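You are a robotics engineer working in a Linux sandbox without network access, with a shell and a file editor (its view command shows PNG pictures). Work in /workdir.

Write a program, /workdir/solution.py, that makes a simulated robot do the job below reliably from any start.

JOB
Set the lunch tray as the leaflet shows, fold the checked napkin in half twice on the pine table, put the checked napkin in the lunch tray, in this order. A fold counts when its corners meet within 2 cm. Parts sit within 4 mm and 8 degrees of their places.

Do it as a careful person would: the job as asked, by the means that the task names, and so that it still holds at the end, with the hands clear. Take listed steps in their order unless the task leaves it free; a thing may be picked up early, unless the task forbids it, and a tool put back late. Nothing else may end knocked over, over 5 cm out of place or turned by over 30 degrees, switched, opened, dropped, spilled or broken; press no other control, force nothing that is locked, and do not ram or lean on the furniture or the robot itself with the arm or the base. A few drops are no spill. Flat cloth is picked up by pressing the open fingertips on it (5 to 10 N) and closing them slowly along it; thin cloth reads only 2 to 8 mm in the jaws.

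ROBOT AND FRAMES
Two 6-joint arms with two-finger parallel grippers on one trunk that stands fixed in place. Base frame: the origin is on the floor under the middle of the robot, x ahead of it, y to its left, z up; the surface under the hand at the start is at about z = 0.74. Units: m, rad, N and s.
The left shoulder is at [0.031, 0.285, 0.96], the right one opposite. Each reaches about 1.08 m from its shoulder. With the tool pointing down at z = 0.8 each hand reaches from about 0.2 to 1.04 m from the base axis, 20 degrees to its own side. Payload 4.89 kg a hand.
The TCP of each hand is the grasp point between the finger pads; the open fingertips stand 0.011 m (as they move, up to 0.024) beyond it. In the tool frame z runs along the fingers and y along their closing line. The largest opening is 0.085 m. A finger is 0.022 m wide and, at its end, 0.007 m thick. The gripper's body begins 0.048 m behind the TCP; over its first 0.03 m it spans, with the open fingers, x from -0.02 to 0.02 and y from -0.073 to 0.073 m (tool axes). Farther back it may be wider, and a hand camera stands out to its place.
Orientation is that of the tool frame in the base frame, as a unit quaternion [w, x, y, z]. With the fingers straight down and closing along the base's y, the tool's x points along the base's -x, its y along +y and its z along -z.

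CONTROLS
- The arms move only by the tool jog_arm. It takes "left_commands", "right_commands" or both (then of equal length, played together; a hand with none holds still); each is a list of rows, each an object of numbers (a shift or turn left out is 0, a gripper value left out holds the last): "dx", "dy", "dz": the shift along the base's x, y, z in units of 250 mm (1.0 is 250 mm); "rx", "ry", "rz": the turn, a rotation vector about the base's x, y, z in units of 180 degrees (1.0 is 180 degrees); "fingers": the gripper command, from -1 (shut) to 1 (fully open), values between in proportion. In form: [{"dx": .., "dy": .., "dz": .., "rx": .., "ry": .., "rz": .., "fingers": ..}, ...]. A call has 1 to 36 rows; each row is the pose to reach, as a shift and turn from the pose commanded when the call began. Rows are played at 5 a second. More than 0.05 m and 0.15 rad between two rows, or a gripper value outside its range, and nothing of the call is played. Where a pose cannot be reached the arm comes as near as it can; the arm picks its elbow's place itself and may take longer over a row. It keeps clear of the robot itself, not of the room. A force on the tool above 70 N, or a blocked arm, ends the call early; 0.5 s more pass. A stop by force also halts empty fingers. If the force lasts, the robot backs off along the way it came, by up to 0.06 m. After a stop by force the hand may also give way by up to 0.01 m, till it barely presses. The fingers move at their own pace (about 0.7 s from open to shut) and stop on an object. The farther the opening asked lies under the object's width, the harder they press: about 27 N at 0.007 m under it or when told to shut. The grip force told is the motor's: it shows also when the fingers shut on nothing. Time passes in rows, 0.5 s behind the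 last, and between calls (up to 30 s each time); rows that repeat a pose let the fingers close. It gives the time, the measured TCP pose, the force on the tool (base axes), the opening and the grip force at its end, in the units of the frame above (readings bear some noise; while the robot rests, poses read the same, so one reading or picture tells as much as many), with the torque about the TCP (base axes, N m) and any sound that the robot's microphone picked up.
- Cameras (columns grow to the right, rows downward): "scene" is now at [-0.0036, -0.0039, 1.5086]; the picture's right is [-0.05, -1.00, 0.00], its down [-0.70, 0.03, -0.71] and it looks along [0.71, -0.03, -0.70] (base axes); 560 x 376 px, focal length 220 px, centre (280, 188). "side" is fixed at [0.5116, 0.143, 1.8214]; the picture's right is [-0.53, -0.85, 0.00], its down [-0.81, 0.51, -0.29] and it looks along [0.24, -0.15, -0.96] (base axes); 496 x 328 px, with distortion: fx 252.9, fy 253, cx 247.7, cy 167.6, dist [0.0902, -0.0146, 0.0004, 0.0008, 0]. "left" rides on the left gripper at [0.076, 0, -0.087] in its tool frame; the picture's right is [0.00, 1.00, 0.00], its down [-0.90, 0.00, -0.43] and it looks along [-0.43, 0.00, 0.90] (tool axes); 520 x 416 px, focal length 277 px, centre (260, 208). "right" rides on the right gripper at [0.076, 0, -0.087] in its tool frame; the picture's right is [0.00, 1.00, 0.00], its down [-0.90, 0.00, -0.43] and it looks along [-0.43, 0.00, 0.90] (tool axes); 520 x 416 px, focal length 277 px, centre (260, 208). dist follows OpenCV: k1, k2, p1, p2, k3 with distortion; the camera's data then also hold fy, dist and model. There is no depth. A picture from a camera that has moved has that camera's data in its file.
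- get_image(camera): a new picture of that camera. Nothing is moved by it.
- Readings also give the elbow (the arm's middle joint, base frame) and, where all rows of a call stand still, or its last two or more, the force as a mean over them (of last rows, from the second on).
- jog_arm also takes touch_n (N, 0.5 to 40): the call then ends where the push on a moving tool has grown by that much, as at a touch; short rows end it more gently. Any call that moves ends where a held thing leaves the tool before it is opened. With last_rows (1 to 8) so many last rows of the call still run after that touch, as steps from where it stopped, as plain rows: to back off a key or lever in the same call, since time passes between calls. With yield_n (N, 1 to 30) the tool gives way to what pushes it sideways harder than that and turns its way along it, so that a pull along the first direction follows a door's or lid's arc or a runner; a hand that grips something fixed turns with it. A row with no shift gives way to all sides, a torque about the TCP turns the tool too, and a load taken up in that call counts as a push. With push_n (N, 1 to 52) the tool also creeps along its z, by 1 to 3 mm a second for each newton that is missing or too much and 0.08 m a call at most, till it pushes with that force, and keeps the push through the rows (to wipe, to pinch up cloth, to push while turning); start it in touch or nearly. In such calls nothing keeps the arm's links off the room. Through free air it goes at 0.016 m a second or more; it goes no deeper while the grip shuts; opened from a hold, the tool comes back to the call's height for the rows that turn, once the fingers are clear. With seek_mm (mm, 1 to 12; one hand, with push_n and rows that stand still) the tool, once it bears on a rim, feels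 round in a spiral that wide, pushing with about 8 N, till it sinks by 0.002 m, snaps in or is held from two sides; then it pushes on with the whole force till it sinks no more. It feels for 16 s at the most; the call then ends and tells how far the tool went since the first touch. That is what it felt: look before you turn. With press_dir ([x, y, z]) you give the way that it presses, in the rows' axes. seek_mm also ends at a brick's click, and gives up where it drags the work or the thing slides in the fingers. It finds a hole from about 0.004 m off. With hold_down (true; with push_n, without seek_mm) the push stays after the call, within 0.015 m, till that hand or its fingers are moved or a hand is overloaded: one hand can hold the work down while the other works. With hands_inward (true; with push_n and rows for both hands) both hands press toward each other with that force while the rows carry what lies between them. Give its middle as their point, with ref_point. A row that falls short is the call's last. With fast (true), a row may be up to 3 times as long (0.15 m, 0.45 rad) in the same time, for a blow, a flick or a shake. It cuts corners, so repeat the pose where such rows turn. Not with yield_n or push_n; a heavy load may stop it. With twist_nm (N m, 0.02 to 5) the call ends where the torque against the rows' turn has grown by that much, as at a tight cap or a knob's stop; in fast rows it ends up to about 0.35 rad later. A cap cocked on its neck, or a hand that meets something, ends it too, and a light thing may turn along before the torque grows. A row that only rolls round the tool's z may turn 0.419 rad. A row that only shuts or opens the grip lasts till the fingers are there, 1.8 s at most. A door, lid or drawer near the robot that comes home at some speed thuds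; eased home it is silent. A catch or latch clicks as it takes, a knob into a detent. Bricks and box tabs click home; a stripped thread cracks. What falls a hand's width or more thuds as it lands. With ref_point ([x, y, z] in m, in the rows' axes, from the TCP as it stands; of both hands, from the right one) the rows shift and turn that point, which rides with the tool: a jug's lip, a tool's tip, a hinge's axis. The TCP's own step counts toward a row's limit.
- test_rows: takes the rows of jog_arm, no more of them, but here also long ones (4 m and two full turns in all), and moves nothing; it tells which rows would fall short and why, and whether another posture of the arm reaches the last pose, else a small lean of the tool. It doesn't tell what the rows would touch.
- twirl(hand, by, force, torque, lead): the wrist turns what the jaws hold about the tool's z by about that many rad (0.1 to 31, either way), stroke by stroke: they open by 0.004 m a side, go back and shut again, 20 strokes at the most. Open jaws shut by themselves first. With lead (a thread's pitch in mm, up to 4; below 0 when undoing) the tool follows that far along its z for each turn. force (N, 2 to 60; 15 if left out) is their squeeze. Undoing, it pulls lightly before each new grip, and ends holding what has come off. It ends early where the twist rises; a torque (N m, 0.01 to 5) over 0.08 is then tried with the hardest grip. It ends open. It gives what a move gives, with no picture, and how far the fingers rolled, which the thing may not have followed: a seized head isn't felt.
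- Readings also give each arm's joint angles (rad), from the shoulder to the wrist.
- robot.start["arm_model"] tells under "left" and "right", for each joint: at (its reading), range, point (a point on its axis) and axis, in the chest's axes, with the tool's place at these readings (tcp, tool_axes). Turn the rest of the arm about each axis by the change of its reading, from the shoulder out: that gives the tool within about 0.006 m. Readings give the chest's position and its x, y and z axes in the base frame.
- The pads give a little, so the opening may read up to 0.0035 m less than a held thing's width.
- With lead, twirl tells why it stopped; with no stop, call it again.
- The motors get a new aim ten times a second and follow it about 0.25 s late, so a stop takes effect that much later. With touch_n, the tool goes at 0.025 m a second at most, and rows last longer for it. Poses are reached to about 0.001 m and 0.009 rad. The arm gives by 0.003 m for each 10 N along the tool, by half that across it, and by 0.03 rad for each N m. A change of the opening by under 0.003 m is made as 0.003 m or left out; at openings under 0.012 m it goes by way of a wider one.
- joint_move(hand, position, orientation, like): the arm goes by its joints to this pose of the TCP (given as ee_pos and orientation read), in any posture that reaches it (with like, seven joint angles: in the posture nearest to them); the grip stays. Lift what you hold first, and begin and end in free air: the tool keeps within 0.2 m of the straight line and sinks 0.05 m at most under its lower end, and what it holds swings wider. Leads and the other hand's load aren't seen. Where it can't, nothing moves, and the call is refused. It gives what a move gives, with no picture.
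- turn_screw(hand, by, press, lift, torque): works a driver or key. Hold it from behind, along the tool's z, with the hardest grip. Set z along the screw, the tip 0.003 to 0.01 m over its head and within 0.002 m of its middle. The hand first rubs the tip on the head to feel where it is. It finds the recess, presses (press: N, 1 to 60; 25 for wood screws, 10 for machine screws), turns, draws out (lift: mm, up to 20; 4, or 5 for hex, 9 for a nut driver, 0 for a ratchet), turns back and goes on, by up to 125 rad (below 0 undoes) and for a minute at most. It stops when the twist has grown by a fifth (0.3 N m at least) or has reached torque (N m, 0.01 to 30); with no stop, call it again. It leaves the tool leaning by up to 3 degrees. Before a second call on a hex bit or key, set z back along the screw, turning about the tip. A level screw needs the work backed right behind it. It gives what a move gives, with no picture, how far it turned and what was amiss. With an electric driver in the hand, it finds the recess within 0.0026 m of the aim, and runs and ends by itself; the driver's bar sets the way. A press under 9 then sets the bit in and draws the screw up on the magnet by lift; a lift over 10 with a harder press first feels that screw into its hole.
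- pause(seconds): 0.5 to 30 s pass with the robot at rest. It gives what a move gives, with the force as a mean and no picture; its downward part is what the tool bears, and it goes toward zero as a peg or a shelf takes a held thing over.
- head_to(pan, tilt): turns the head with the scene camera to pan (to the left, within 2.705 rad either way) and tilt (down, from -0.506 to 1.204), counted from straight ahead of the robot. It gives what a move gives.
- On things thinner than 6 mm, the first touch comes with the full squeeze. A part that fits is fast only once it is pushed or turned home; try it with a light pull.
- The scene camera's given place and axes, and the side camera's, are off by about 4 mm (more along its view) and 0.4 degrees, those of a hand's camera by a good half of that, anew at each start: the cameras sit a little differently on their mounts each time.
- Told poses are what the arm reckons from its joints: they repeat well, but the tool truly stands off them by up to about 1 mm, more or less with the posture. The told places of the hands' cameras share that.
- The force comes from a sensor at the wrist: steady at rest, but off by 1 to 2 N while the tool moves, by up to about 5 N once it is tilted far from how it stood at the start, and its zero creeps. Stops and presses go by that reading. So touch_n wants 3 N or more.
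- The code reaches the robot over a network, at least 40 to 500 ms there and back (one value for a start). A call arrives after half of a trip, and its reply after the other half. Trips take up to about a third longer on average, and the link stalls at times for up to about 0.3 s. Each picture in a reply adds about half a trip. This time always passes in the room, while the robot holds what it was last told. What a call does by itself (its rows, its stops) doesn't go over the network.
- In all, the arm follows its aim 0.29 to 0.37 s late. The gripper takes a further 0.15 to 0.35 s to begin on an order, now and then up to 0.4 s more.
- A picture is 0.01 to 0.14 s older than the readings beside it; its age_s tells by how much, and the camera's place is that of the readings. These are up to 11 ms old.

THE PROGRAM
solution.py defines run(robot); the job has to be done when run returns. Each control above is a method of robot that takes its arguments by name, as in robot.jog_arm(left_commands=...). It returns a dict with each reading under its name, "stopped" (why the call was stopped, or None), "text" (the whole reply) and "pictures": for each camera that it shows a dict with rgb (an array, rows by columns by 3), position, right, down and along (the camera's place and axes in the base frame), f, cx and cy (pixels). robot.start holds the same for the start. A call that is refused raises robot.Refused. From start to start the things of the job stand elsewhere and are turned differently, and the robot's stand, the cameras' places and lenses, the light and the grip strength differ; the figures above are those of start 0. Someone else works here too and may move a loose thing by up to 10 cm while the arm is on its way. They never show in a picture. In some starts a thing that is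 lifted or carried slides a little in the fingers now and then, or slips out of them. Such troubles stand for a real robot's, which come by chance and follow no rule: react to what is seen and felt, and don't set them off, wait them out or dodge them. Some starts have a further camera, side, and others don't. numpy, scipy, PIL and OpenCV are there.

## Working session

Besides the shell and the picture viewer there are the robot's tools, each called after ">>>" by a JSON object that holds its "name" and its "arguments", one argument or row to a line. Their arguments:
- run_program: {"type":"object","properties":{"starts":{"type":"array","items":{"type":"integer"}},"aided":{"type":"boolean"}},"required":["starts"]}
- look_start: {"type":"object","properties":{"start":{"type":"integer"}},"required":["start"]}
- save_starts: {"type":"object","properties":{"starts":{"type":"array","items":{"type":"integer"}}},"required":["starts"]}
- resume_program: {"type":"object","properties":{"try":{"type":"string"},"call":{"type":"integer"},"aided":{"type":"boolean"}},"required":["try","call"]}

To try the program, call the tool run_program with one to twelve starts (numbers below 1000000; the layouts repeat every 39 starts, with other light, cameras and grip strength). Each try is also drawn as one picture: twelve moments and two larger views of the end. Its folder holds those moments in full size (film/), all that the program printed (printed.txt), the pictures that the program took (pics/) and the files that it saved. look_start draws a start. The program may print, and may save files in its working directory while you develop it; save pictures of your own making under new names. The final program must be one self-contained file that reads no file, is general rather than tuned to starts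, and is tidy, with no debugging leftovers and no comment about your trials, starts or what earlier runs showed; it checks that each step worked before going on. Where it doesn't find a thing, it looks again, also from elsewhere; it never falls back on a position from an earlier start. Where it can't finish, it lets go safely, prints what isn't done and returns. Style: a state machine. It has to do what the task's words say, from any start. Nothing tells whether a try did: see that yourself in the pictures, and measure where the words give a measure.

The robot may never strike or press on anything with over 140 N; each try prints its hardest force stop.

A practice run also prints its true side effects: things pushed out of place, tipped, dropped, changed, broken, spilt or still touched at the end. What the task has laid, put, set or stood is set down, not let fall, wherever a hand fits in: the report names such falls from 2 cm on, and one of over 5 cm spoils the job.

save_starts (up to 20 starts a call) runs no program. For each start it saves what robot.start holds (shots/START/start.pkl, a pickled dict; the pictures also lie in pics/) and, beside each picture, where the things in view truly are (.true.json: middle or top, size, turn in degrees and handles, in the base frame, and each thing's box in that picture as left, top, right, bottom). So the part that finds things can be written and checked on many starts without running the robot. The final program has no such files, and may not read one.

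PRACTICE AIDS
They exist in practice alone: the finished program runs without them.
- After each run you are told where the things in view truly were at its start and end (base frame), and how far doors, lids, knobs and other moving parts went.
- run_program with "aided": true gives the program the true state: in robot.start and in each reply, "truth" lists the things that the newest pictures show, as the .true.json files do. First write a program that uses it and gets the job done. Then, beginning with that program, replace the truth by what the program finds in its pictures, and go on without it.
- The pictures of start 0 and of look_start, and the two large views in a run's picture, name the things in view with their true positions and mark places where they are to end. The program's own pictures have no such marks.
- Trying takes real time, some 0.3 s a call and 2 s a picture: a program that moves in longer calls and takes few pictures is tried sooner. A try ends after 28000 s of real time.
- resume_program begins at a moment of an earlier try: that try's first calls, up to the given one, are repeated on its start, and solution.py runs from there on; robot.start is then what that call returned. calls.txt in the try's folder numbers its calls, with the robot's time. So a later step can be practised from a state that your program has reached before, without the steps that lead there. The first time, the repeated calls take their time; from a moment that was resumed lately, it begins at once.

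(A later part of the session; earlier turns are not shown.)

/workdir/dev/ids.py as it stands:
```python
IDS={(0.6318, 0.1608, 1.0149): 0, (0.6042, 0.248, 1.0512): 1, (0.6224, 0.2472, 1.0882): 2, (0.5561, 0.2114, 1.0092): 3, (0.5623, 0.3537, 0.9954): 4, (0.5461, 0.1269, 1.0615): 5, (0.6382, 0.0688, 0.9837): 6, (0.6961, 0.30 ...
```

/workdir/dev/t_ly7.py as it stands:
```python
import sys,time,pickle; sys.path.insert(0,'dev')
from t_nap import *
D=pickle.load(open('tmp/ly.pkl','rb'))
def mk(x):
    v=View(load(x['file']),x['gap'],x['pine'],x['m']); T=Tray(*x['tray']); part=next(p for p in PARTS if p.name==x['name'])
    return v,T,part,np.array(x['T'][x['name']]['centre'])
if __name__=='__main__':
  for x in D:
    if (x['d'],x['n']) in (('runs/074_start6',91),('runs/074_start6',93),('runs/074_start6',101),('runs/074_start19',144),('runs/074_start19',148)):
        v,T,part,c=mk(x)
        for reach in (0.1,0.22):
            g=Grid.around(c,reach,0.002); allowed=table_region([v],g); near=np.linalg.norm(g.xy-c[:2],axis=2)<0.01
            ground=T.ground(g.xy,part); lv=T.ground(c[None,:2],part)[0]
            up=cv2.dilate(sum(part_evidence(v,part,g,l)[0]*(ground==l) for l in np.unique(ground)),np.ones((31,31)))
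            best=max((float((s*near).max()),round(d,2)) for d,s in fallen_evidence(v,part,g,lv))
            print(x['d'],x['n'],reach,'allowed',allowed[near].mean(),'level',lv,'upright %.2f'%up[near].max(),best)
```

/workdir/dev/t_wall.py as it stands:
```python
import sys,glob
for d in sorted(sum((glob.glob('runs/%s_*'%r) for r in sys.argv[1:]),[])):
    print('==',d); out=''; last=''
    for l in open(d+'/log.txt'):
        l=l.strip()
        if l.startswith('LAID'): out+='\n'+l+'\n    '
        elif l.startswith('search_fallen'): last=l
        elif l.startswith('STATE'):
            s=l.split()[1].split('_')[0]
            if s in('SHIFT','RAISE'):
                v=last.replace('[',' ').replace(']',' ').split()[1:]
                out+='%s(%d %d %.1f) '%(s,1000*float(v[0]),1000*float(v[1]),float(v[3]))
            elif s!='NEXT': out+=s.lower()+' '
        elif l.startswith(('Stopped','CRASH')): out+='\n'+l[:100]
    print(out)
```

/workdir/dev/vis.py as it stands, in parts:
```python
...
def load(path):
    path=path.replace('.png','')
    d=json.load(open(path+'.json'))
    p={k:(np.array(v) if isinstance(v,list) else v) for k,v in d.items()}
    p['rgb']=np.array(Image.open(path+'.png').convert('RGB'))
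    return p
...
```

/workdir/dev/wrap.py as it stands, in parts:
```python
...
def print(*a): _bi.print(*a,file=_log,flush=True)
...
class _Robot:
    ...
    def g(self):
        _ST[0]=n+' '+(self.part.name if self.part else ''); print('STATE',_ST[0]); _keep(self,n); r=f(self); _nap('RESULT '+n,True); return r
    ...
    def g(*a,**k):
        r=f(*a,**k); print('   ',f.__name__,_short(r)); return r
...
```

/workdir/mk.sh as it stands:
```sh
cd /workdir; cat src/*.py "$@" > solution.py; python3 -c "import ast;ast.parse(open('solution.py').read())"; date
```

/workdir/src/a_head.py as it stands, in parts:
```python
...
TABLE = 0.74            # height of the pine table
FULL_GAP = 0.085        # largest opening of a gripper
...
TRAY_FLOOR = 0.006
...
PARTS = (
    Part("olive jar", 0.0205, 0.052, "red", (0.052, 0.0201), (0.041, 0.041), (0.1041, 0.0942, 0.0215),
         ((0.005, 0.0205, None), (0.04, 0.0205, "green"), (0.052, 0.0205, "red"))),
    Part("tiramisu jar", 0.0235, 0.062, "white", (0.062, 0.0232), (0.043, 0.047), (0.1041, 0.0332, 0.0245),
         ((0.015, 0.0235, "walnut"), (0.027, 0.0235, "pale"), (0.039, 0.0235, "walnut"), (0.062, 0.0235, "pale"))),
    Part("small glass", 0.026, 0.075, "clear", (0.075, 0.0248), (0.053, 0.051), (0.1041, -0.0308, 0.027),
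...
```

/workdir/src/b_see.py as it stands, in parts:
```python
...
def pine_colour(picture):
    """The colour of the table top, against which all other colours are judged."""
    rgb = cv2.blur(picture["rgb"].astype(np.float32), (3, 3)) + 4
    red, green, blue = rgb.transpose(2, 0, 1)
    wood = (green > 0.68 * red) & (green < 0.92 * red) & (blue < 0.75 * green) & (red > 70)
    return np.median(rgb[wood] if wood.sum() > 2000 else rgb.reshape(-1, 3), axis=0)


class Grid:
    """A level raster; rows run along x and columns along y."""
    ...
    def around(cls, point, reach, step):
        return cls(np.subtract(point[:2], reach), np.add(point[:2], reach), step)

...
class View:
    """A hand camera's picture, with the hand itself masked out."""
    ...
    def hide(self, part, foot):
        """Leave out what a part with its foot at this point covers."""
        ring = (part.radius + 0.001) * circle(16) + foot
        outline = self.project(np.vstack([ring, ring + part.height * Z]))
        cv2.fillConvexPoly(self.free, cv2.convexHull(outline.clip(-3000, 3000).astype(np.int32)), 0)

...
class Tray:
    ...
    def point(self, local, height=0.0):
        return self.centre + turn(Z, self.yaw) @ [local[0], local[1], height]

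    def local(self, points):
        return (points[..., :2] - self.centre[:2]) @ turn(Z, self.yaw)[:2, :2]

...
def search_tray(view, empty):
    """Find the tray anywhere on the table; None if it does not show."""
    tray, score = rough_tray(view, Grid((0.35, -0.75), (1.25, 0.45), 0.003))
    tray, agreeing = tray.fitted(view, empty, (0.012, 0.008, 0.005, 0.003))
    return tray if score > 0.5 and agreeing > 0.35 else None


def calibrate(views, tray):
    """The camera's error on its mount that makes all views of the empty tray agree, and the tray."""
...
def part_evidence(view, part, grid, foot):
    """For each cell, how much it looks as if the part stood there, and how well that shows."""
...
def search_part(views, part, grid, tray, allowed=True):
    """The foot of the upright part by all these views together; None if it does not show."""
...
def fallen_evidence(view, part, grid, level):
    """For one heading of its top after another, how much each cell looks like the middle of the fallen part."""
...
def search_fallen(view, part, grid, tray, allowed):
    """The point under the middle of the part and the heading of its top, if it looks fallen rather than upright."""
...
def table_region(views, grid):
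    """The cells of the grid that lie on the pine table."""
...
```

```bash
cd /workdir && cat > dev/t_ly16.py <<'E'
from t_ly7 import *
for d,names in (('069_start3022',(1,2)),('069_start3027',(0,3)),('069_start3028',(5,)),('070_start3036',(2,)),('070_start3037',(5,5)),('070_start3038',(1,5)),('070_start3041',(1,))):
    F=[f for f in sorted(glob.glob('runs/%s/pics/*_right.png'%d)) if '/000' not in f]; P=[load(f) for f in F]; pine=pine_colour(P[0])
    V=[View(p,FULL_GAP,pine,np.zeros(6)) for p in P[:5]]; m,T=calibrate(V,search_tray(V[0],PARTS))
    S=[(f,p) for f,p in zip(F[5:],P[5:]) if abs(p['position'][2]-TABLE-0.4)<0.006 and abs(p['along'][2])>0.995]
    for (f,p),k in zip(S,names):
        part=PARTS[k]; v=View(p,FULL_GAP,pine,m); g=Grid.around(v.origin,0.22,0.002); allowed=table_region([v],g)
        for q in PARTS[:k]:
            foot=T.point(q.pocket,TRAY_FLOOR); v.hide(q,foot); allowed&=np.linalg.norm(g.xy-foot[:2],axis=2)>q.radius+0.01
        foot=search_part([v],part,g,T,allowed)
        g2=Grid.around(foot,0.06,0.002); lv=foot[2]-TABLE
        print(d,f[-13:],len(S),part.name,'fallen?',search_fallen(v,part,g,T,allowed),'upright at',T.local(foot).round(3).tolist(),'up %.2f'%part_evidence(v,part,g2,lv)[0].max(),'lying %.2f'%max(s.max() for _,s in fallen_evidence(v,part,g2,lv)))
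E
python3 dev/t_ly16.py; cat >> dev/wall.py <<'E'
VARIANTS.update({6:dict(which=(1,2,3)),19:dict(which=(2,3,4)),8:dict(which=(1,2,3)),13:dict(which=(0,2,5)),23:dict(which=(2,3)),35:dict(which=(1,2))})
E
sh mk.sh dev/wrap.py dev/ids.py dev/wall.py
```

```text
069_start3022 043_right.png 2 tiramisu jar fallen? None upright at [-0.203, 0.018] up 0.98 lying 0.25
069_start3022 072_right.png 2 small glass fallen? None upright at [-0.076, -0.178] up 0.60 lying 0.21
069_start3027 026_right.png 3 olive jar fallen? None upright at [-0.207, -0.1] up 0.90 lying 0.00
069_start3027 091_right.png 3 lemonade bottle fallen? None upright at [0.02, -0.207] up 0.78 lying 0.04
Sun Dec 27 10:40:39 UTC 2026Traceback (most recent call last):
  File "/workdir/dev/t_ly16.py", line 11, in <module>
    g2=Grid.around(foot,0.06,0.002); lv=foot[2]-TABLE
  File "<string>", line 132, in around
TypeError: 'NoneType' object is not subscriptable
```

>>> {"name": "run_program", "arguments": {
  "starts": [6,19,8,13,23,35],
  "aided": true
}}

```text
start 6: the program ran to its end; ended at 329 s after 145 calls; force stops 0; side effects: lunch lemonade on the floor; picture: runs/075_start6/film.png
truly, at the start (base frame, m): olive jar middle [0.689, -0.285, 0.766], turned -69.0 degrees; tiramisu jar middle [0.698, -0.13, 0.771], turned -162.0 degrees; small glass middle [0.704, -0.372, 0.777], turned -97.0 degrees; lemonade bottle middle [1.004, -0.46, 0.809], turned 180.0 degrees; salt cellar middle [0.878, -0.46, 0.768], turned 176.0 degrees; pepper pot middle [0.69, -0.464, 0.768], turned -78.0 degrees; checked napkin middle [0.842, 0.132, 0.74], its own corners [[0.652, 0.272, 0.741], [0.701, -0.047, 0.741], [1.021, -0.005, 0.741], [0.972, 0.315, 0.741]], 100% lying open; pine table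 top [0.992, -0.02, 0.74], turned -90.0 degrees; lunch tray top [0.863, -0.223, 0.746], turned -90.0 degrees; lunch tray middle [0.894, -0.245, 0.754], turned -90.0 degrees
truly, at the end (base frame, m): olive jar middle [0.999, -0.151, 0.772], turned -134.0 degrees; tiramisu jar middle [0.999, -0.211, 0.777], turned -121.0 degrees; small glass middle [1.0, -0.275, 0.783], turned -99.0 degrees; lemonade bottle middle [0.12, -0.286, 0.024], turned -96.0 degrees; salt cellar middle [0.878, -0.46, 0.768], turned 176.0 degrees; pepper pot middle [0.69, -0.464, 0.768], turned -78.0 degrees; checked napkin middle [0.842, 0.132, 0.74], its own corners [[0.652, 0.272, 0.741], [0.701, -0.047, 0.741], [1.021, -0.005, 0.741], [0.972, 0.315, 0.741]], 100% lying open; pine table top [0.992, -0.02, 0.74], turned -90.0 degrees; lunch tray top [0.863, -0.223, 0.746], turned -90.0 degrees

start 19: the program ran to its end; ended at 602 s after 253 calls; force stops 0; side effects: none; picture: runs/075_start19/film.png
truly, at the start (base frame, m): olive jar middle [0.649, -0.255, 0.766], turned 39.0 degrees; tiramisu jar middle [0.643, -0.132, 0.771], turned -28.0 degrees; small glass middle [0.771, -0.328, 0.777], turned 178.0 degrees; lemonade bottle middle [0.874, -0.414, 0.809], turned -91.0 degrees; salt cellar middle [0.753, -0.405, 0.768], turned -141.0 degrees; pepper pot middle [0.666, -0.332, 0.768], turned -118.0 degrees; checked napkin middle [0.844, 0.235, 0.74], its own corners [[0.653, 0.374, 0.741], [0.705, 0.055, 0.741], [1.025, 0.102, 0.741], [0.972, 0.42, 0.741]], 100% lying open; pine table top [0.942, 0.08, 0.74], turned -90.0 degrees; lunch tray top [0.813, -0.123, 0.746], turned -90.0 degrees
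truly, at the end (base frame, m): olive jar middle [0.949, -0.051, 0.772], turned 0.0 degrees; tiramisu jar middle [0.948, -0.113, 0.777], turned 17.0 degrees; small glass middle [0.948, -0.176, 0.783], turned -6.0 degrees; lemonade bottle middle [0.948, -0.237, 0.815], turned 4.0 degrees; salt cellar middle [0.85, -0.249, 0.774], turned -90.0 degrees; pepper pot middle [0.77, -0.249, 0.774], turned -109.0 degrees; checked napkin middle [0.844, 0.235, 0.74], its own corners [[0.653, 0.374, 0.741], [0.705, 0.055, 0.741], [1.025, 0.102, 0.741], [0.972, 0.42, 0.741]], 100% lying open; pine table top [0.942, 0.08, 0.74], turned -90.0 degrees; lunch tray top [0.813, -0.123, 0.746], turned -90.0 degrees; lunch tray middle [0.844, -0.145, 0.754], turned -90.0 degrees

start 8: the program ran to its end; ended at 566 s after 233 calls; force stops 0; side effects: none; picture: runs/075_start8/film.png
truly, at the start (base frame, m): olive jar middle [0.845, -0.286, 0.766], turned 148.0 degrees; tiramisu jar middle [0.658, -0.001, 0.771], turned -97.0 degrees; small glass middle [0.692, -0.254, 0.777], turned 95.0 degrees; lemonade bottle middle [0.729, -0.342, 0.809], turned -99.0 degrees; salt cellar middle [0.943, -0.252, 0.768], turned -84.0 degrees; pepper pot middle [0.605, -0.19, 0.768], turned 132.0 degrees; checked napkin middle [0.783, 0.3, 0.74], its own corners [[0.617, 0.468, 0.741], [0.617, 0.145, 0.741], [0.939, 0.139, 0.741], [0.939, 0.462, 0.741]], 100% lying open; pine table top [0.942, 0.18, 0.74], turned -90.0 degrees; lunch tray top [0.813, -0.023, 0.746], turned -90.0 degrees; lunch tray middle [0.844, -0.045, 0.754], turned -90.0 degrees
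truly, at the end (base frame, m): olive jar middle [0.949, 0.049, 0.772], turned 123.0 degrees; tiramisu jar middle [0.949, -0.012, 0.777], turned -72.0 degrees; small glass middle [0.949, -0.076, 0.783], turned 122.0 degrees; lemonade bottle middle [0.949, -0.139, 0.815], turned -70.0 degrees; salt cellar middle [0.85, -0.149, 0.774], turned -76.0 degrees; pepper pot middle [0.769, -0.15, 0.774], turned 133.0 degrees; checked napkin middle [0.783, 0.3, 0.74], its own corners [[0.617, 0.468, 0.741], [0.617, 0.145, 0.741], [0.939, 0.139, 0.741], [0.939, 0.462, 0.741]], 100% lying open; pine table top [0.942, 0.18, 0.74], turned -90.0 degrees; lunch tray top [0.813, -0.023, 0.746], turned -90.0 degrees; lunch tray middle [0.844, -0.045, 0.754], turned -90.0 degrees

start 13: the program ran to its end; ended at 569 s after 232 calls; force stops 0; side effects: none; picture: runs/075_start13/film.png
truly, at the start (base frame, m): olive jar middle [0.658, 0.061, 0.766], turned -59.0 degrees; tiramisu jar middle [0.656, -0.19, 0.771], turned -35.0 degrees; small glass middle [0.906, -0.266, 0.777], turned 177.0 degrees; lemonade bottle middle [0.748, -0.327, 0.809], turned -121.0 degrees; salt cellar middle [0.971, -0.281, 0.768], turned -143.0 degrees; pepper pot middle [0.741, -0.237, 0.768], turned -125.0 degrees; checked napkin middle [0.825, 0.338, 0.74], its own corners [[0.628, 0.468, 0.741], [0.695, 0.152, 0.741], [1.012, 0.213, 0.741], [0.944, 0.529, 0.741]], 100% lying open; pine table top [0.942, 0.18, 0.74], turned -90.0 degrees; lunch tray top [0.813, -0.023, 0.746], turned -90.0 degrees
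truly, at the end (base frame, m): olive jar middle [0.948, 0.049, 0.772], turned 17.0 degrees; tiramisu jar middle [0.949, -0.012, 0.777], turned 8.0 degrees; small glass middle [0.948, -0.076, 0.783], turned -134.0 degrees; lemonade bottle middle [0.948, -0.138, 0.815], turned -107.0 degrees; salt cellar middle [0.85, -0.149, 0.774], turned -134.0 degrees; pepper pot middle [0.769, -0.149, 0.774], turned -31.0 degrees; checked napkin middle [0.825, 0.338, 0.74], its own corners [[0.628, 0.468, 0.741], [0.695, 0.152, 0.741], [1.012, 0.213, 0.741], [0.944, 0.529, 0.741]], 100% lying open; pine table top [0.942, 0.18, 0.74], turned -90.0 degrees; lunch tray top [0.813, -0.023, 0.746], turned -90.0 degrees; lunch tray middle [0.844, -0.045, 0.754], turned -90.0 degrees

start 23: the program ran to its end; ended at 407 s after 185 calls; force stops 0; side effects: none; picture: runs/075_start23/film.png
truly, at the start (base frame, m): olive jar middle [0.603, -0.427, 0.766], turned -148.0 degrees; tiramisu jar middle [0.547, -0.054, 0.771], turned 22.0 degrees; small glass middle [0.655, -0.333, 0.777], turned -47.0 degrees; lemonade bottle middle [0.728, -0.435, 0.809], turned -79.0 degrees; salt cellar middle [0.855, -0.348, 0.768], turned -61.0 degrees; pepper pot middle [0.561, -0.247, 0.768], turned 19.0 degrees; checked napkin middle [0.7, 0.26, 0.74], its own corners [[0.514, 0.406, 0.741], [0.554, 0.086, 0.741], [0.875, 0.119, 0.741], [0.835, 0.44, 0.741]], 100% lying open; pine table top [0.842, 0.08, 0.74], turned -90.0 degrees; lunch tray top [0.713, -0.123, 0.746], turned -90.0 degrees; lunch tray middle [0.744, -0.145, 0.754], turned -90.0 degrees
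truly, at the end (base frame, m): olive jar middle [0.848, -0.052, 0.772], turned -127.0 degrees; tiramisu jar middle [0.849, -0.112, 0.777], turned 51.0 degrees; small glass middle [0.849, -0.177, 0.783], turned 17.0 degrees; lemonade bottle middle [0.849, -0.239, 0.815], turned -54.0 degrees; salt cellar middle [0.749, -0.249, 0.774], turned -54.0 degrees; pepper pot middle [0.669, -0.249, 0.774], turned 13.0 degrees; checked napkin middle [0.7, 0.26, 0.74], its own corners [[0.514, 0.406, 0.741], [0.554, 0.086, 0.741], [0.875, 0.119, 0.741], [0.835, 0.44, 0.741]], 100% lying open; pine table top [0.842, 0.08, 0.74], turned -90.0 degrees; lunch tray top [0.713, -0.123, 0.746], turned -90.0 degrees; lunch tray middle [0.744, -0.145, 0.754], turned -90.0 degrees

start 35: the program ran to its end; ended at 483 s after 250 calls; force stops 0; side effects: none; picture: runs/075_start35/film.png
truly, at the start (base frame, m): olive jar middle [0.655, -0.33, 0.766], turned -163.0 degrees; tiramisu jar middle [0.624, -0.239, 0.771], turned -17.0 degrees; small glass middle [0.65, -0.418, 0.777], turned 71.0 degrees; lemonade bottle middle [0.936, -0.411, 0.809], turned 0.0 degrees; salt cellar middle [0.746, -0.423, 0.768], turned -155.0 degrees; pepper pot middle [0.816, -0.396, 0.768], turned -75.0 degrees; checked napkin middle [0.826, 0.21, 0.74], its own corners [[0.718, 0.421, 0.741], [0.621, 0.112, 0.741], [0.927, 0.009, 0.741], [1.024, 0.317, 0.741]], 100% lying open; pine table top [0.942, 0.03, 0.74], turned -90.0 degrees; lunch tray top [0.813, -0.173, 0.746], turned -90.0 degrees
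truly, at the end (base frame, m): olive jar middle [0.951, -0.101, 0.772], turned 136.0 degrees; tiramisu jar middle [0.952, -0.162, 0.777], turned 53.0 degrees; small glass middle [0.951, -0.226, 0.783], turned 94.0 degrees; lemonade bottle middle [0.95, -0.289, 0.815], turned 8.0 degrees; salt cellar middle [0.852, -0.298, 0.774], turned -144.0 degrees; pepper pot middle [0.771, -0.298, 0.774], turned -68.0 degrees; checked napkin middle [0.826, 0.21, 0.74], its own corners [[0.718, 0.421, 0.741], [0.621, 0.112, 0.741], [0.927, 0.009, 0.741], [1.024, 0.317, 0.741]], 100% lying open; pine table top [0.942, 0.03, 0.74], turned -90.0 degrees; lunch tray top [0.815, -0.172, 0.746], turned -90.0 degrees; lunch tray middle [0.846, -0.194, 0.754], turned -90.0 degrees
```

```bash
cd /workdir && python3 dev/t_wall.py 075
```

```text
== runs/075_start13
survey pick 
LAID olive jar near dir 4.28 want [-0.17  -0.033] is [-0.172 -0.022] 0.761 90
    find SHIFT(669 -71 4.3) find RAISE(657 -65 4.4) pick seat check pick seat check pick 
LAID small glass corner dir 3.14 want [ 0.027 -0.05 ] is [ 0.028 -0.049] 0.772 90
    find SHIFT(872 -99 3.1) find RAISE(810 -46 3.1) pick seat check pick seat check pick seat check pick 
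LAID pepper pot near dir 4.71 want [-0.156  0.038] is [-0.156  0.064] 0.754 92
    find SHIFT(686 14 4.7) find RAISE(659 28 4.7) pick seat check check 
== runs/075_start19
survey pick seat check pick find pick seat check pick find SHIFT(798 -398 5.3) find RAISE(841 -504 5.3) find RAISE(853 -518 5.4) pick seat check pick find SHIFT(936 -476 5.5) find RAISE(913 -466 5.6) pick 
LAID lemonade bottle in far dir 1.08 want [0.013 0.029] is [0.01  0.027] 0.77 90
    find RAISE(853 -118 1.2) pick seat check pick 
LAID salt cellar in near dir 1.57 want [-0.114  0.002] is [-0.112 -0.005] 0.76 92
    find SHIFT(733 -146 1.6) find RAISE(765 -146 1.7) pick seat check pick seat check check 
== runs/075_start23
survey pick seat check pick seat check pick 
LAID small glass right dir 3.14 want [ 0.006 -0.158] is [ 0.003 -0.16 ] 0.765 90
    find SHIFT(744 -302 3.1) find RAISE(741 -329 3.1) pick seat check pick 
LAID lemonade bottle right dir 0.43 want [-0.046 -0.182] is [-0.054 -0.186] 0.764 90
    find RAISE(686 -330 0.4) pick seat check pick seat check pick seat check check 
== runs/075_start35
survey pick seat put pick pick seat check pick 
LAID tiramisu jar in far dir 1.57 want [0.043 0.018] is [0.043 0.014] 0.77 90
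    find SHIFT(892 -177 1.6) find RAISE(865 -164 1.6) pick seat check pick 
LAID small glass corner dir 2.75 want [ 0.017 -0.037] is [-0.132 -0.173] 0.766 90
    find RAISE(720 -362 1.2) pick seat check pick seat check pick seat check pick seat check check 
== runs/075_start6
survey pick seat check pick 
LAID tiramisu jar in far dir 1.57 want [0.043 0.004] is [ 0.043 -0.002] 0.77 90
    find SHIFT(936 -244 1.7) find RAISE(899 -231 1.7) pick seat check pick 
LAID small glass corner dir 3.14 want [ 0.027 -0.05 ] is [-0.184  0.01 ] 0.765 90
    find RAISE(708 -230 1.2) pick seat check pick 
Stopped: the right arm cannot follow its way.  Not done: stand the lemonade bottle in its pocket; st
== runs/075_start8
survey pick seat check pick 
LAID tiramisu jar right dir 0.00 want [-0.077 -0.155] is [-0.085 -0.154] 0.763 90
    find SHIFT(760 -198 0.0) find RAISE(776 -230 0.0) pick seat check pick 
LAID small glass near dir 1.87 want [-0.177 -0.003] is [-0.183  0.008] 0.766 90
    find SHIFT(659 -39 1.8) find RAISE(645 -31 1.9) pick seat check pick 
LAID lemonade bottle near dir 4.71 want [-0.164 -0.034] is [-0.169 -0.027] 0.764 90
    find SHIFT(675 -66 4.7) find RAISE(653 -49 4.8) pick seat check pick seat check pick seat check check 
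```

```bash
cd /workdir && ls && wc -l src/*.py && tail -40 runs/075_start6/log.txt; cat runs/075_start6/printed.txt
```

```text
dev
mk.sh
pics
runs
shots
solution.py
src
start0
tmp
tools_truth.py
  101 src/a_head.py
  499 src/b_see.py
  195 src/c_move.py
  441 src/d_job.py
  234 src/e_cloth.py
   10 src/f_run.py
 1480 total
  #122 t289 r19 [0.969, -0.3277, 0.8471] F[-0.7, -0.7, -1.2] g0.0513  
  #123 picture right
    measure_part [ 0.9704 -0.3224  0.783 ] 0.0001 0.4583
    held_foot [ 0.9702 -0.3228  0.783 ]
    fitted Tray([ 0.8938 -0.2442] -0.0011) 0.9482
  #124 t291 r5 [0.9964, -0.2795, 0.8454] F[-0.8, -0.9, -0.9] g0.0513  
  #125 picture right
    measure_part [ 0.9979 -0.2744  0.7811] 0.0001 0.4028
    held_foot [ 0.9976 -0.2748  0.7811]
  #126 t292 r2 [0.9963, -0.2806, 0.843] F[-0.8, -0.7, -0.6] g0.0513  
  #127 t298 r24 [0.9969, -0.28, 0.8106] F[-0.6, -0.4, 0.4] g0.0513 {'touch_n': 4} STOP stopped in row 23 (right hand): the force on the tool changed by as much as was asked; the
  #128 t300 r3 [0.9968, -0.28, 0.8107] F[-1.0, -0.1, 0.0] g0.0609  
  #129 t301 r5 [0.9966, -0.28, 0.8628] F[-0.5, -0.4, -0.5] g0.0609  
STATE CHECK_PART small glass
  #130 picture right
    measure_part [ 0.9986 -0.2748  0.746 ] 0.0001 0.8194
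    in_pocket True
STATE NEXT_PART small glass
STATE PICK_PART lemonade bottle
  #131 t305 r12 [0.9982, -0.4605, 0.9169] F[-1.0, 0.4, 0.8] g0.0536  
  #132 picture right
    measure_part [ 1.0033 -0.4592  0.74  ] -0.0002 1.0000
  #133 t308 r8 [0.9981, -0.4593, 0.8664] F[-0.9, 0.4, 1.4] g0.0536 {'touch_n': 6} 
  #134 picture right
    measure_part [ 1.0033 -0.459   0.74  ] -0.0002 0.9378
  #135 t310 r3 [0.9981, -0.4595, 0.8667] F[-0.9, 0.8, 1.1] g0.0284  
  #137 t316 r22 [0.7429, -0.3465, 1.0266] F[-0.8, 0.3, -2.3] g0.0284  
   SHORT ('right', array([ 0.0551, -0.0275, -0.0004,  0.0114,  0.0017, -0.0004])) ['right hand out of reach, approached as far as the arm can: row 19 (row 19: joint 6 at its end (1 is at the shoulder); short by 0.013 m and 0.017 rad)', 'chest axes: [[1.0, -0.0001, 0.0001], [0.0001, 1.0, -0.0001], [-0.0001, 0.0001, 1.0]]']
  #138 t318 r12 [0.7176, -0.336, 0.9594] F[-0.6, 0.5, -1.8] g0.0284  
   SHORT ('right', array([ 0.0298, -0.017 ,  0.0806,  0.0299,  0.0016, -0.0005])) ['right hand out of reach, approached as far as the arm can: row 6 (row 6: joint 6 at its end (1 is at the shoulder); short by 0.015 m and 0.017 rad)']
  #139 t321 r13 [0.7172, -0.3363, 0.9396] F[-1.3, 0.4, -1.5] g0.0284 {'touch_n': 4} 
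  #140 t322 r3 [0.7172, -0.3363, 0.9396] F[-1.1, 0.1, 0.6] g0.0380   heard: thud
  #141 t324 r5 [0.7173, -0.3361, 0.9911] F[-0.9, 0.1, 0.5] g0.0380  
  #142 picture right
  #143 t327 r18 [0.4239, -0.3134, 0.981] F[-1.9, 0.2, 0.8] g0.0679  
   SHORT ('right', array([ 0.3145, -0.0247,  0.0481, -0.1374, -0.365 ,  0.0053])) ["right hand out of reach, approached as far as the arm can: row 8 (row 8: the arm would meet the robot's body; short by 0.011 m and 0.017 rad)", 'chest axes: [[1.0, -0.0002, 0.0001], [0.0002, 1.0, -0.0001], [-0.0001, 0.0001, 1.0]]']
Stopped: the right arm cannot follow its way.  Not done: stand the lemonade bottle in its pocket; stand the salt cellar in its pocket; stand the pepper pot in its pocket; fold the napkin twice; put the napkin in the tray.
  #144 t328 l1 [0.4501, 0.5196, 1.0798] F[0.3, -0.1, -0.1] g0.0853  
  #145 t329 r1 [0.424, -0.3134, 0.9812] F[-2.1, 0.1, 0.7] g0.0679  
END
```

```bash
cd /workdir && cat src/a_head.py src/c_move.py
```

```text
"""Set the lunch tray, fold the checked napkin twice and put it in the tray.

The right hand stands the six parts in their pockets.  Both hands then fold the
napkin and carry it over.  Everything is found with the hands' cameras.  The job
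is a state machine (see `Job`) in which each step is checked before the next.
"""
from collections import Counter
from contextlib import suppress
from dataclasses import dataclass
from enum import Enum, auto

import cv2
import numpy as np
from scipy.optimize import least_squares
from scipy.spatial.transform import Rotation

X, Y, Z = np.eye(3)
HANDS = ("left", "right")
SIDE = {"left": 1, "right": -1}

TABLE = 0.74            # height of the pine table
FULL_GAP = 0.085        # largest opening of a gripper
CAMERA_AT = np.array([0.076, 0.0, -0.087])          # hand camera in the tool frame
CAMERA_AXES = np.array([[0.0, -0.9027, -0.4303], [1.0, 0.0, 0.0], [0.0, -0.4303, 0.9027]])

# The tray in its own frame: x away from the robot, origin under its middle.
TRAY_HALF = np.array([0.1385, 0.1297])
TRAY_FLOOR = 0.006
TRAY_WALL = 0.024
TRAY_TOP = 0.0277
TRAY_INNER = (0.0688, -0.0777)                      # inner edges of the two pocket blocks
NAPKIN_PLACE = np.array([-0.031, 0.022])            # the middle of the large compartment
NAPKIN_SIDE = 0.322


class Unfinished(Exception):
    """The job cannot go on."""


@dataclass(frozen=True)
class Part:
    """A round part and the pocket that the leaflet gives it."""
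    name: str
    radius: float
    height: float
    colour: str
    rim: tuple          # height and radius of the circle that shows best from above
    grip: tuple         # height and width at which it is held
    pocket: tuple       # x, y and radius in the tray's frame
    bands: tuple        # its side, from the foot up: each band's upper end, the radius there and its colour

    @property
    def waist(self):
        """How far from its foot it is taken when it has fallen over."""
        return min(self.height / 2, 0.05)


PARTS = (
    Part("olive jar", 0.0205, 0.052, "red", (0.052, 0.0201), (0.041, 0.041), (0.1041, 0.0942, 0.0215),
         ((0.005, 0.0205, None), (0.04, 0.0205, "green"), (0.052, 0.0205, "red"))),
    Part("tiramisu jar", 0.0235, 0.062, "white", (0.062, 0.0232), (0.043, 0.047), (0.1041, 0.0332, 0.0245),
         ((0.015, 0.0235, "walnut"), (0.027, 0.0235, "pale"), (0.039, 0.0235, "walnut"), (0.062, 0.0235, "pale"))),
    Part("small glass", 0.026, 0.075, "clear", (0.075, 0.0248), (0.053, 0.051), (0.1041, -0.0308, 0.027),
         ((0.075, 0.0255, None),)),
    Part("lemonade bottle", 0.024, 0.138, "green", (0.138, 0.013), (0.116, 0.029), (0.1041, -0.0928, 0.025),
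         ((0.034, 0.024, "green"), (0.078, 0.024, "pale"), (0.112, 0.013, "green"), (0.138, 0.012, None))),
    Part("salt cellar", 0.015, 0.056, "white", (0.048, 0.0141), (0.041, 0.030), (0.005, -0.1038, 0.0161),
         ((0.025, 0.015, "white"), (0.048, 0.0141, "white"), (0.056, 0.006, None))),
    Part("pepper pot", 0.015, 0.056, "black", (0.048, 0.0141), (0.041, 0.030), (-0.075, -0.1038, 0.0161),
         ((0.025, 0.015, "black"), (0.048, 0.0141, "black"), (0.056, 0.006, None))),
)


# ---------------------------------------------------------------- geometry

def turn(axis, angle):
    return Rotation.from_rotvec(axis * angle).as_matrix()


def heading(angle):
    return np.array([np.cos(angle), np.sin(angle), 0.0])


def at_height(point, height):
    """The point straight over or under `point` at this height above the table."""
    return np.array([point[0], point[1], TABLE + height])


def circle(count):
    angles = np.arange(count) * 2 * np.pi / count
    return np.column_stack([np.cos(angles), np.sin(angles), np.zeros(count)])


def robust_solve(matrix, values, scale, weights=1.0):
    """Least squares that ignores outliers; gives the solution and the residuals."""
    residual = values
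    for width in (4, 4, 2, 2, 1, 1, 1):
        root = np.sqrt(weights) / (1 + (residual / (width * scale)) ** 2)
        solution = np.linalg.lstsq(matrix * root[:, None], values * root, rcond=None)[0]
        residual = values - matrix @ solution
    return solution, residual


# ------------------------------------------------------------------ motion
#
# A pose is (x, y, z, yaw, tilt, lean).  With all angles 0 the fingers point down
# and the hand's camera is on the far side.  Tilt swings the fingers towards the
# camera's side, lean swings them along their closing line.  Yaw stays within one
# turn from the arm's plane, as the wrist does, so poses can be mixed in proportion.

FINGERS_DOWN = np.diag([1.0, -1.0, -1.0])
FINGERTIP = np.array([0, 0, 0.024])     # the tips of nearly shut fingers, in the tool frame


def axes_of(pose):
    return Rotation.from_euler("ZYX", pose[..., 3:] * [1, -1, 1]).as_matrix() @ FINGERS_DOWN


def pose_with(offset, point, yaw, tilt=0.0, lean=0.0):
    """The pose that brings the tool-frame point `offset` to `point`."""
    pose = np.r_[point, yaw, tilt, lean]
    pose[:3] -= axes_of(pose) @ offset
    return pose


def shifted(pose, shift):
    return np.r_[pose[:3] + shift, pose[3:]]


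def wrist_of(hand, pose):
    """The wrist's centre as seen from the shoulder, and the heading of the arm's plane."""
    wrist = pose[:3] - 0.242 * axes_of(pose)[:, 2] - [0.06, 0.42 * SIDE[hand], 0.96]
    aside = np.arcsin(min(1.0, 0.134 / np.hypot(wrist[0], wrist[1])))
    return wrist, np.arctan2(wrist[1], wrist[0]) + SIDE[hand] * aside


def within_turn(hand, pose):
    """The same pose with its yaw within one turn from the arm's plane."""
    plane = wrist_of(hand, pose)[1]
    return np.r_[pose[:3], plane + (pose[3] - plane) % (2 * np.pi), pose[4:]]


def spare_reach(hand, pose):
    """How much stretch the arm has left in this pose; below 0 it is out of reach."""
    wrist, plane = wrist_of(hand, pose)
    axes = axes_of(pose)
    link = np.cross(axes[:, 2], heading(plane + np.pi / 2))
    link /= np.linalg.norm(link)
    joint = wrist - 0.1 * link
    roll = np.arctan2(np.cross(link, axes[:, 0]) @ axes[:, 2], -link @ axes[:, 0])
    return min(0.8169 - np.hypot(joint @ heading(plane), joint[2]), (3.05 - abs(roll)) * 0.2)


def lifting_reach(pose):
    """The right arm's spare reach in this pose and on lifting a part from it."""
    return min(spare_reach("right", shifted(pose, rise * Z)) for rise in (0, 0.07))


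def camera_over(point, height, roll=0.3, tilt=0.45):
    """The right hand's pose with its camera here, rolled so far from the arm's plane."""
    pose = pose_with(CAMERA_AT, at_height(point, height), roll, tilt)
    for _ in range(4):
        pose = pose_with(CAMERA_AT, at_height(point, height), wrist_of("right", pose)[1] + roll, tilt)
    return pose


def sighting(target, height):
    """The right hand's pose that shows this point clear of the fingers, from as near overhead as it reaches."""
    towards = heading(np.arctan2(target[1] + 0.42, target[0] - 0.06))
    for back in np.arange(0.04, 0.6, 0.02):
        pose = camera_over(target[:2] - back * towards[:2], height, 0.3, 0.22 + np.arctan(back / height))
        if spare_reach("right", pose) > 0.02:
            break
    return pose


def within_reach(hand, start, goal):
    """A way between two poses, drawn in towards the arm as far as the turn of the hand asks for."""
    home = np.array([0.45, 0.2 * SIDE[hand]])
    for share in np.arange(0, 1, 0.05):
        way = [np.r_[pose[:2] + share * (home - pose[:2]), pose[2:]] for pose in (start, goal)]
        if all(spare_reach(hand, pose) > 0.008 for pose in np.linspace(*way, 16)):
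            return [start, *way, goal] if share else way
    return [start, goal]


def pair(centre, direction, half, height, lean=0.0, alike=False):
    """Both hands' poses, side by side with their fingertips `half` to either side of `centre`.

    The fingers close along `direction` and lean that way; where an arm's reach asks for it they
    also swing away from its shoulder.  The cameras are on the outer sides, or both on the right if `alike`.
    """
    poses = {}
    for hand in HANDS:
        tip = at_height(centre, height) + SIDE[hand] * half * heading(direction + np.pi / 2)
        sense = 1 if alike or hand == "right" else -1
        yaw = direction + np.pi + sense * np.pi / 2
        away = heading(wrist_of(hand, pose_with(FINGERTIP, tip, yaw, 0, sense * lean))[1] - yaw)
        options = [pose_with(FINGERTIP, tip, yaw, swing * away[0], sense * lean + swing * away[1])
                   for swing in np.arange(0, 0.81, 0.02)]
        poses[hand] = next((pose for pose in options if spare_reach(hand, pose) > 0.012), options[0])
    return poses


def clearance(poses, gap, obstacles):
    """The least distance from the hand in these poses, taken as balls, to upright (foot, radius, height) things."""
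    balls = [(0, 0, -0.09, 0.042), (0, 0, -0.14, 0.045), (*CAMERA_AT, 0.025)]
    for side in (1, -1):
        balls += [(0, side * (gap / 2 + 0.004), 0.012, 0.012), (0, side * (gap / 2 + 0.012), -0.02, 0.015),
                  (0, side * (gap / 4 + 0.032), -0.058, 0.02)]
    balls, poses = np.array(balls), np.array(poses)
    centres = poses[:, None, :3] + balls[:, :3] @ axes_of(poses).transpose(0, 2, 1)
    least = 1.0
    for foot, radius, height in obstacles:
        beside = np.maximum(np.linalg.norm(centres[..., :2] - foot[:2], axis=-1) - radius, 0)
        over = np.maximum(centres[..., 2] - foot[2] - height, 0)
        least = min(least, (np.hypot(beside, over) - balls[:, 3]).min())
    return least


class Arms:
    """Plays paths of poses and keeps the latest readings."""

    def __init__(self, robot):
        self.robot = robot
        self.reading = robot.start
        self.aim = {}
        self.take_bearings()

    def take_bearings(self):
        """Count the following moves from where the hands stand; they have to be at rest in free air."""
        self.aim = {hand: self.measured(hand) for hand in HANDS}

    def measured(self, hand):
        w, x, y, z = self.reading[hand + "_orientation"]
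        yaw, pitch, lean = Rotation.from_matrix(
            Rotation.from_quat([x, y, z, w]).as_matrix() @ FINGERS_DOWN).as_euler("ZYX")
        return within_turn(hand, np.r_[self.reading[hand + "_ee_pos"], yaw, -pitch, lean])

    def gap(self, hand):
        return self.reading[hand + "_finger_gap"]

    def play(self, paths, gaps=None, **options):
        """Play one pose a row for each hand; False if that was stopped or fell short."""
        length = len(next(iter(paths.values())))
        gaps = gaps if isinstance(gaps, list) else [gaps] * length
        for first in range(0, length, 36):
            rows = slice(first, first + 36)
            commands = {hand + "_commands": [self.row(hand, pose, gap) for pose, gap in zip(path[rows], gaps[rows])]
                        for hand, path in paths.items()}
            self.reading = self.robot.jog_arm(**commands, **options)
            arrived = not self.reading["stopped"]
            for hand, path in paths.items():
                self.aim[hand] = np.array(path[rows][-1])
                miss = np.abs(self.measured(hand) - self.aim[hand])
                short = miss[:3].max() > 0.009 or miss[3:].max() > 0.05
                if short or self.reading["stopped"] or "push_n" in options:
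                    self.aim[hand] = self.measured(hand)
                arrived = arrived and ("push_n" in options or not short)
            if any(cause in (self.reading["stopped"] or "") for cause in ("passed its limit", "blocked")):
                raise Unfinished("an arm has run into something")
            if not arrived:
                return False
        return True

    def row(self, hand, pose, gap):
        shift = (pose[:3] - self.aim[hand][:3]) / 0.25
        twist = Rotation.from_matrix(axes_of(pose) @ axes_of(self.aim[hand]).T).as_rotvec() / np.pi
        row = dict(zip(("dx", "dy", "dz", "rx", "ry", "rz"), map(float, np.r_[shift, twist])))
        if gap is not None:
            row["fingers"] = float(np.clip(2 * gap / FULL_GAP - 1, -1, 1))
        return row

    def can_reach(self, hand, poses):
        rows = [self.row(hand, pose, None) for pose in poses]
        return "would fall short" not in self.robot.test_rows(**{hand + "_commands": rows})["text"]

    def move(self, ways, gap=None, step=0.04, **options):
        """Go through each hand's list of poses together, at most `step` a row, and come to rest."""
        paths = {hand: [self.aim[hand]] for hand in ways}
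        for goals in zip(*ways.values()):
            legs = {hand: (paths[hand][-1], goal) for hand, goal in zip(ways, goals)}
            count = max(max(np.linalg.norm((end - start)[:3]) / step, np.abs(end - start)[3:].sum() / 0.14)
                        for start, end in legs.values())
            for hand, (start, end) in legs.items():
                paths[hand] += list(np.linspace(start, end, int(count + 0.999) + 1)[1:])
        return self.play({hand: path[1:] + path[-1:] for hand, path in paths.items()}, gap, **options)

    def nudge(self, hands, shift, gap=None, step=0.04, **options):
        return self.move({hand: [shifted(self.aim[hand], shift)] for hand in hands}, gap, step, **options)

    def fingers(self, hands, gap, rows=3):
        return self.play({hand: [self.aim[hand]] * rows for hand in hands}, gap)

    def together(self, pairs, gap=None, step=0.04, **options):
        return self.move({hand: [poses[hand] for poses in pairs] for hand in HANDS}, gap, step, **options)
```

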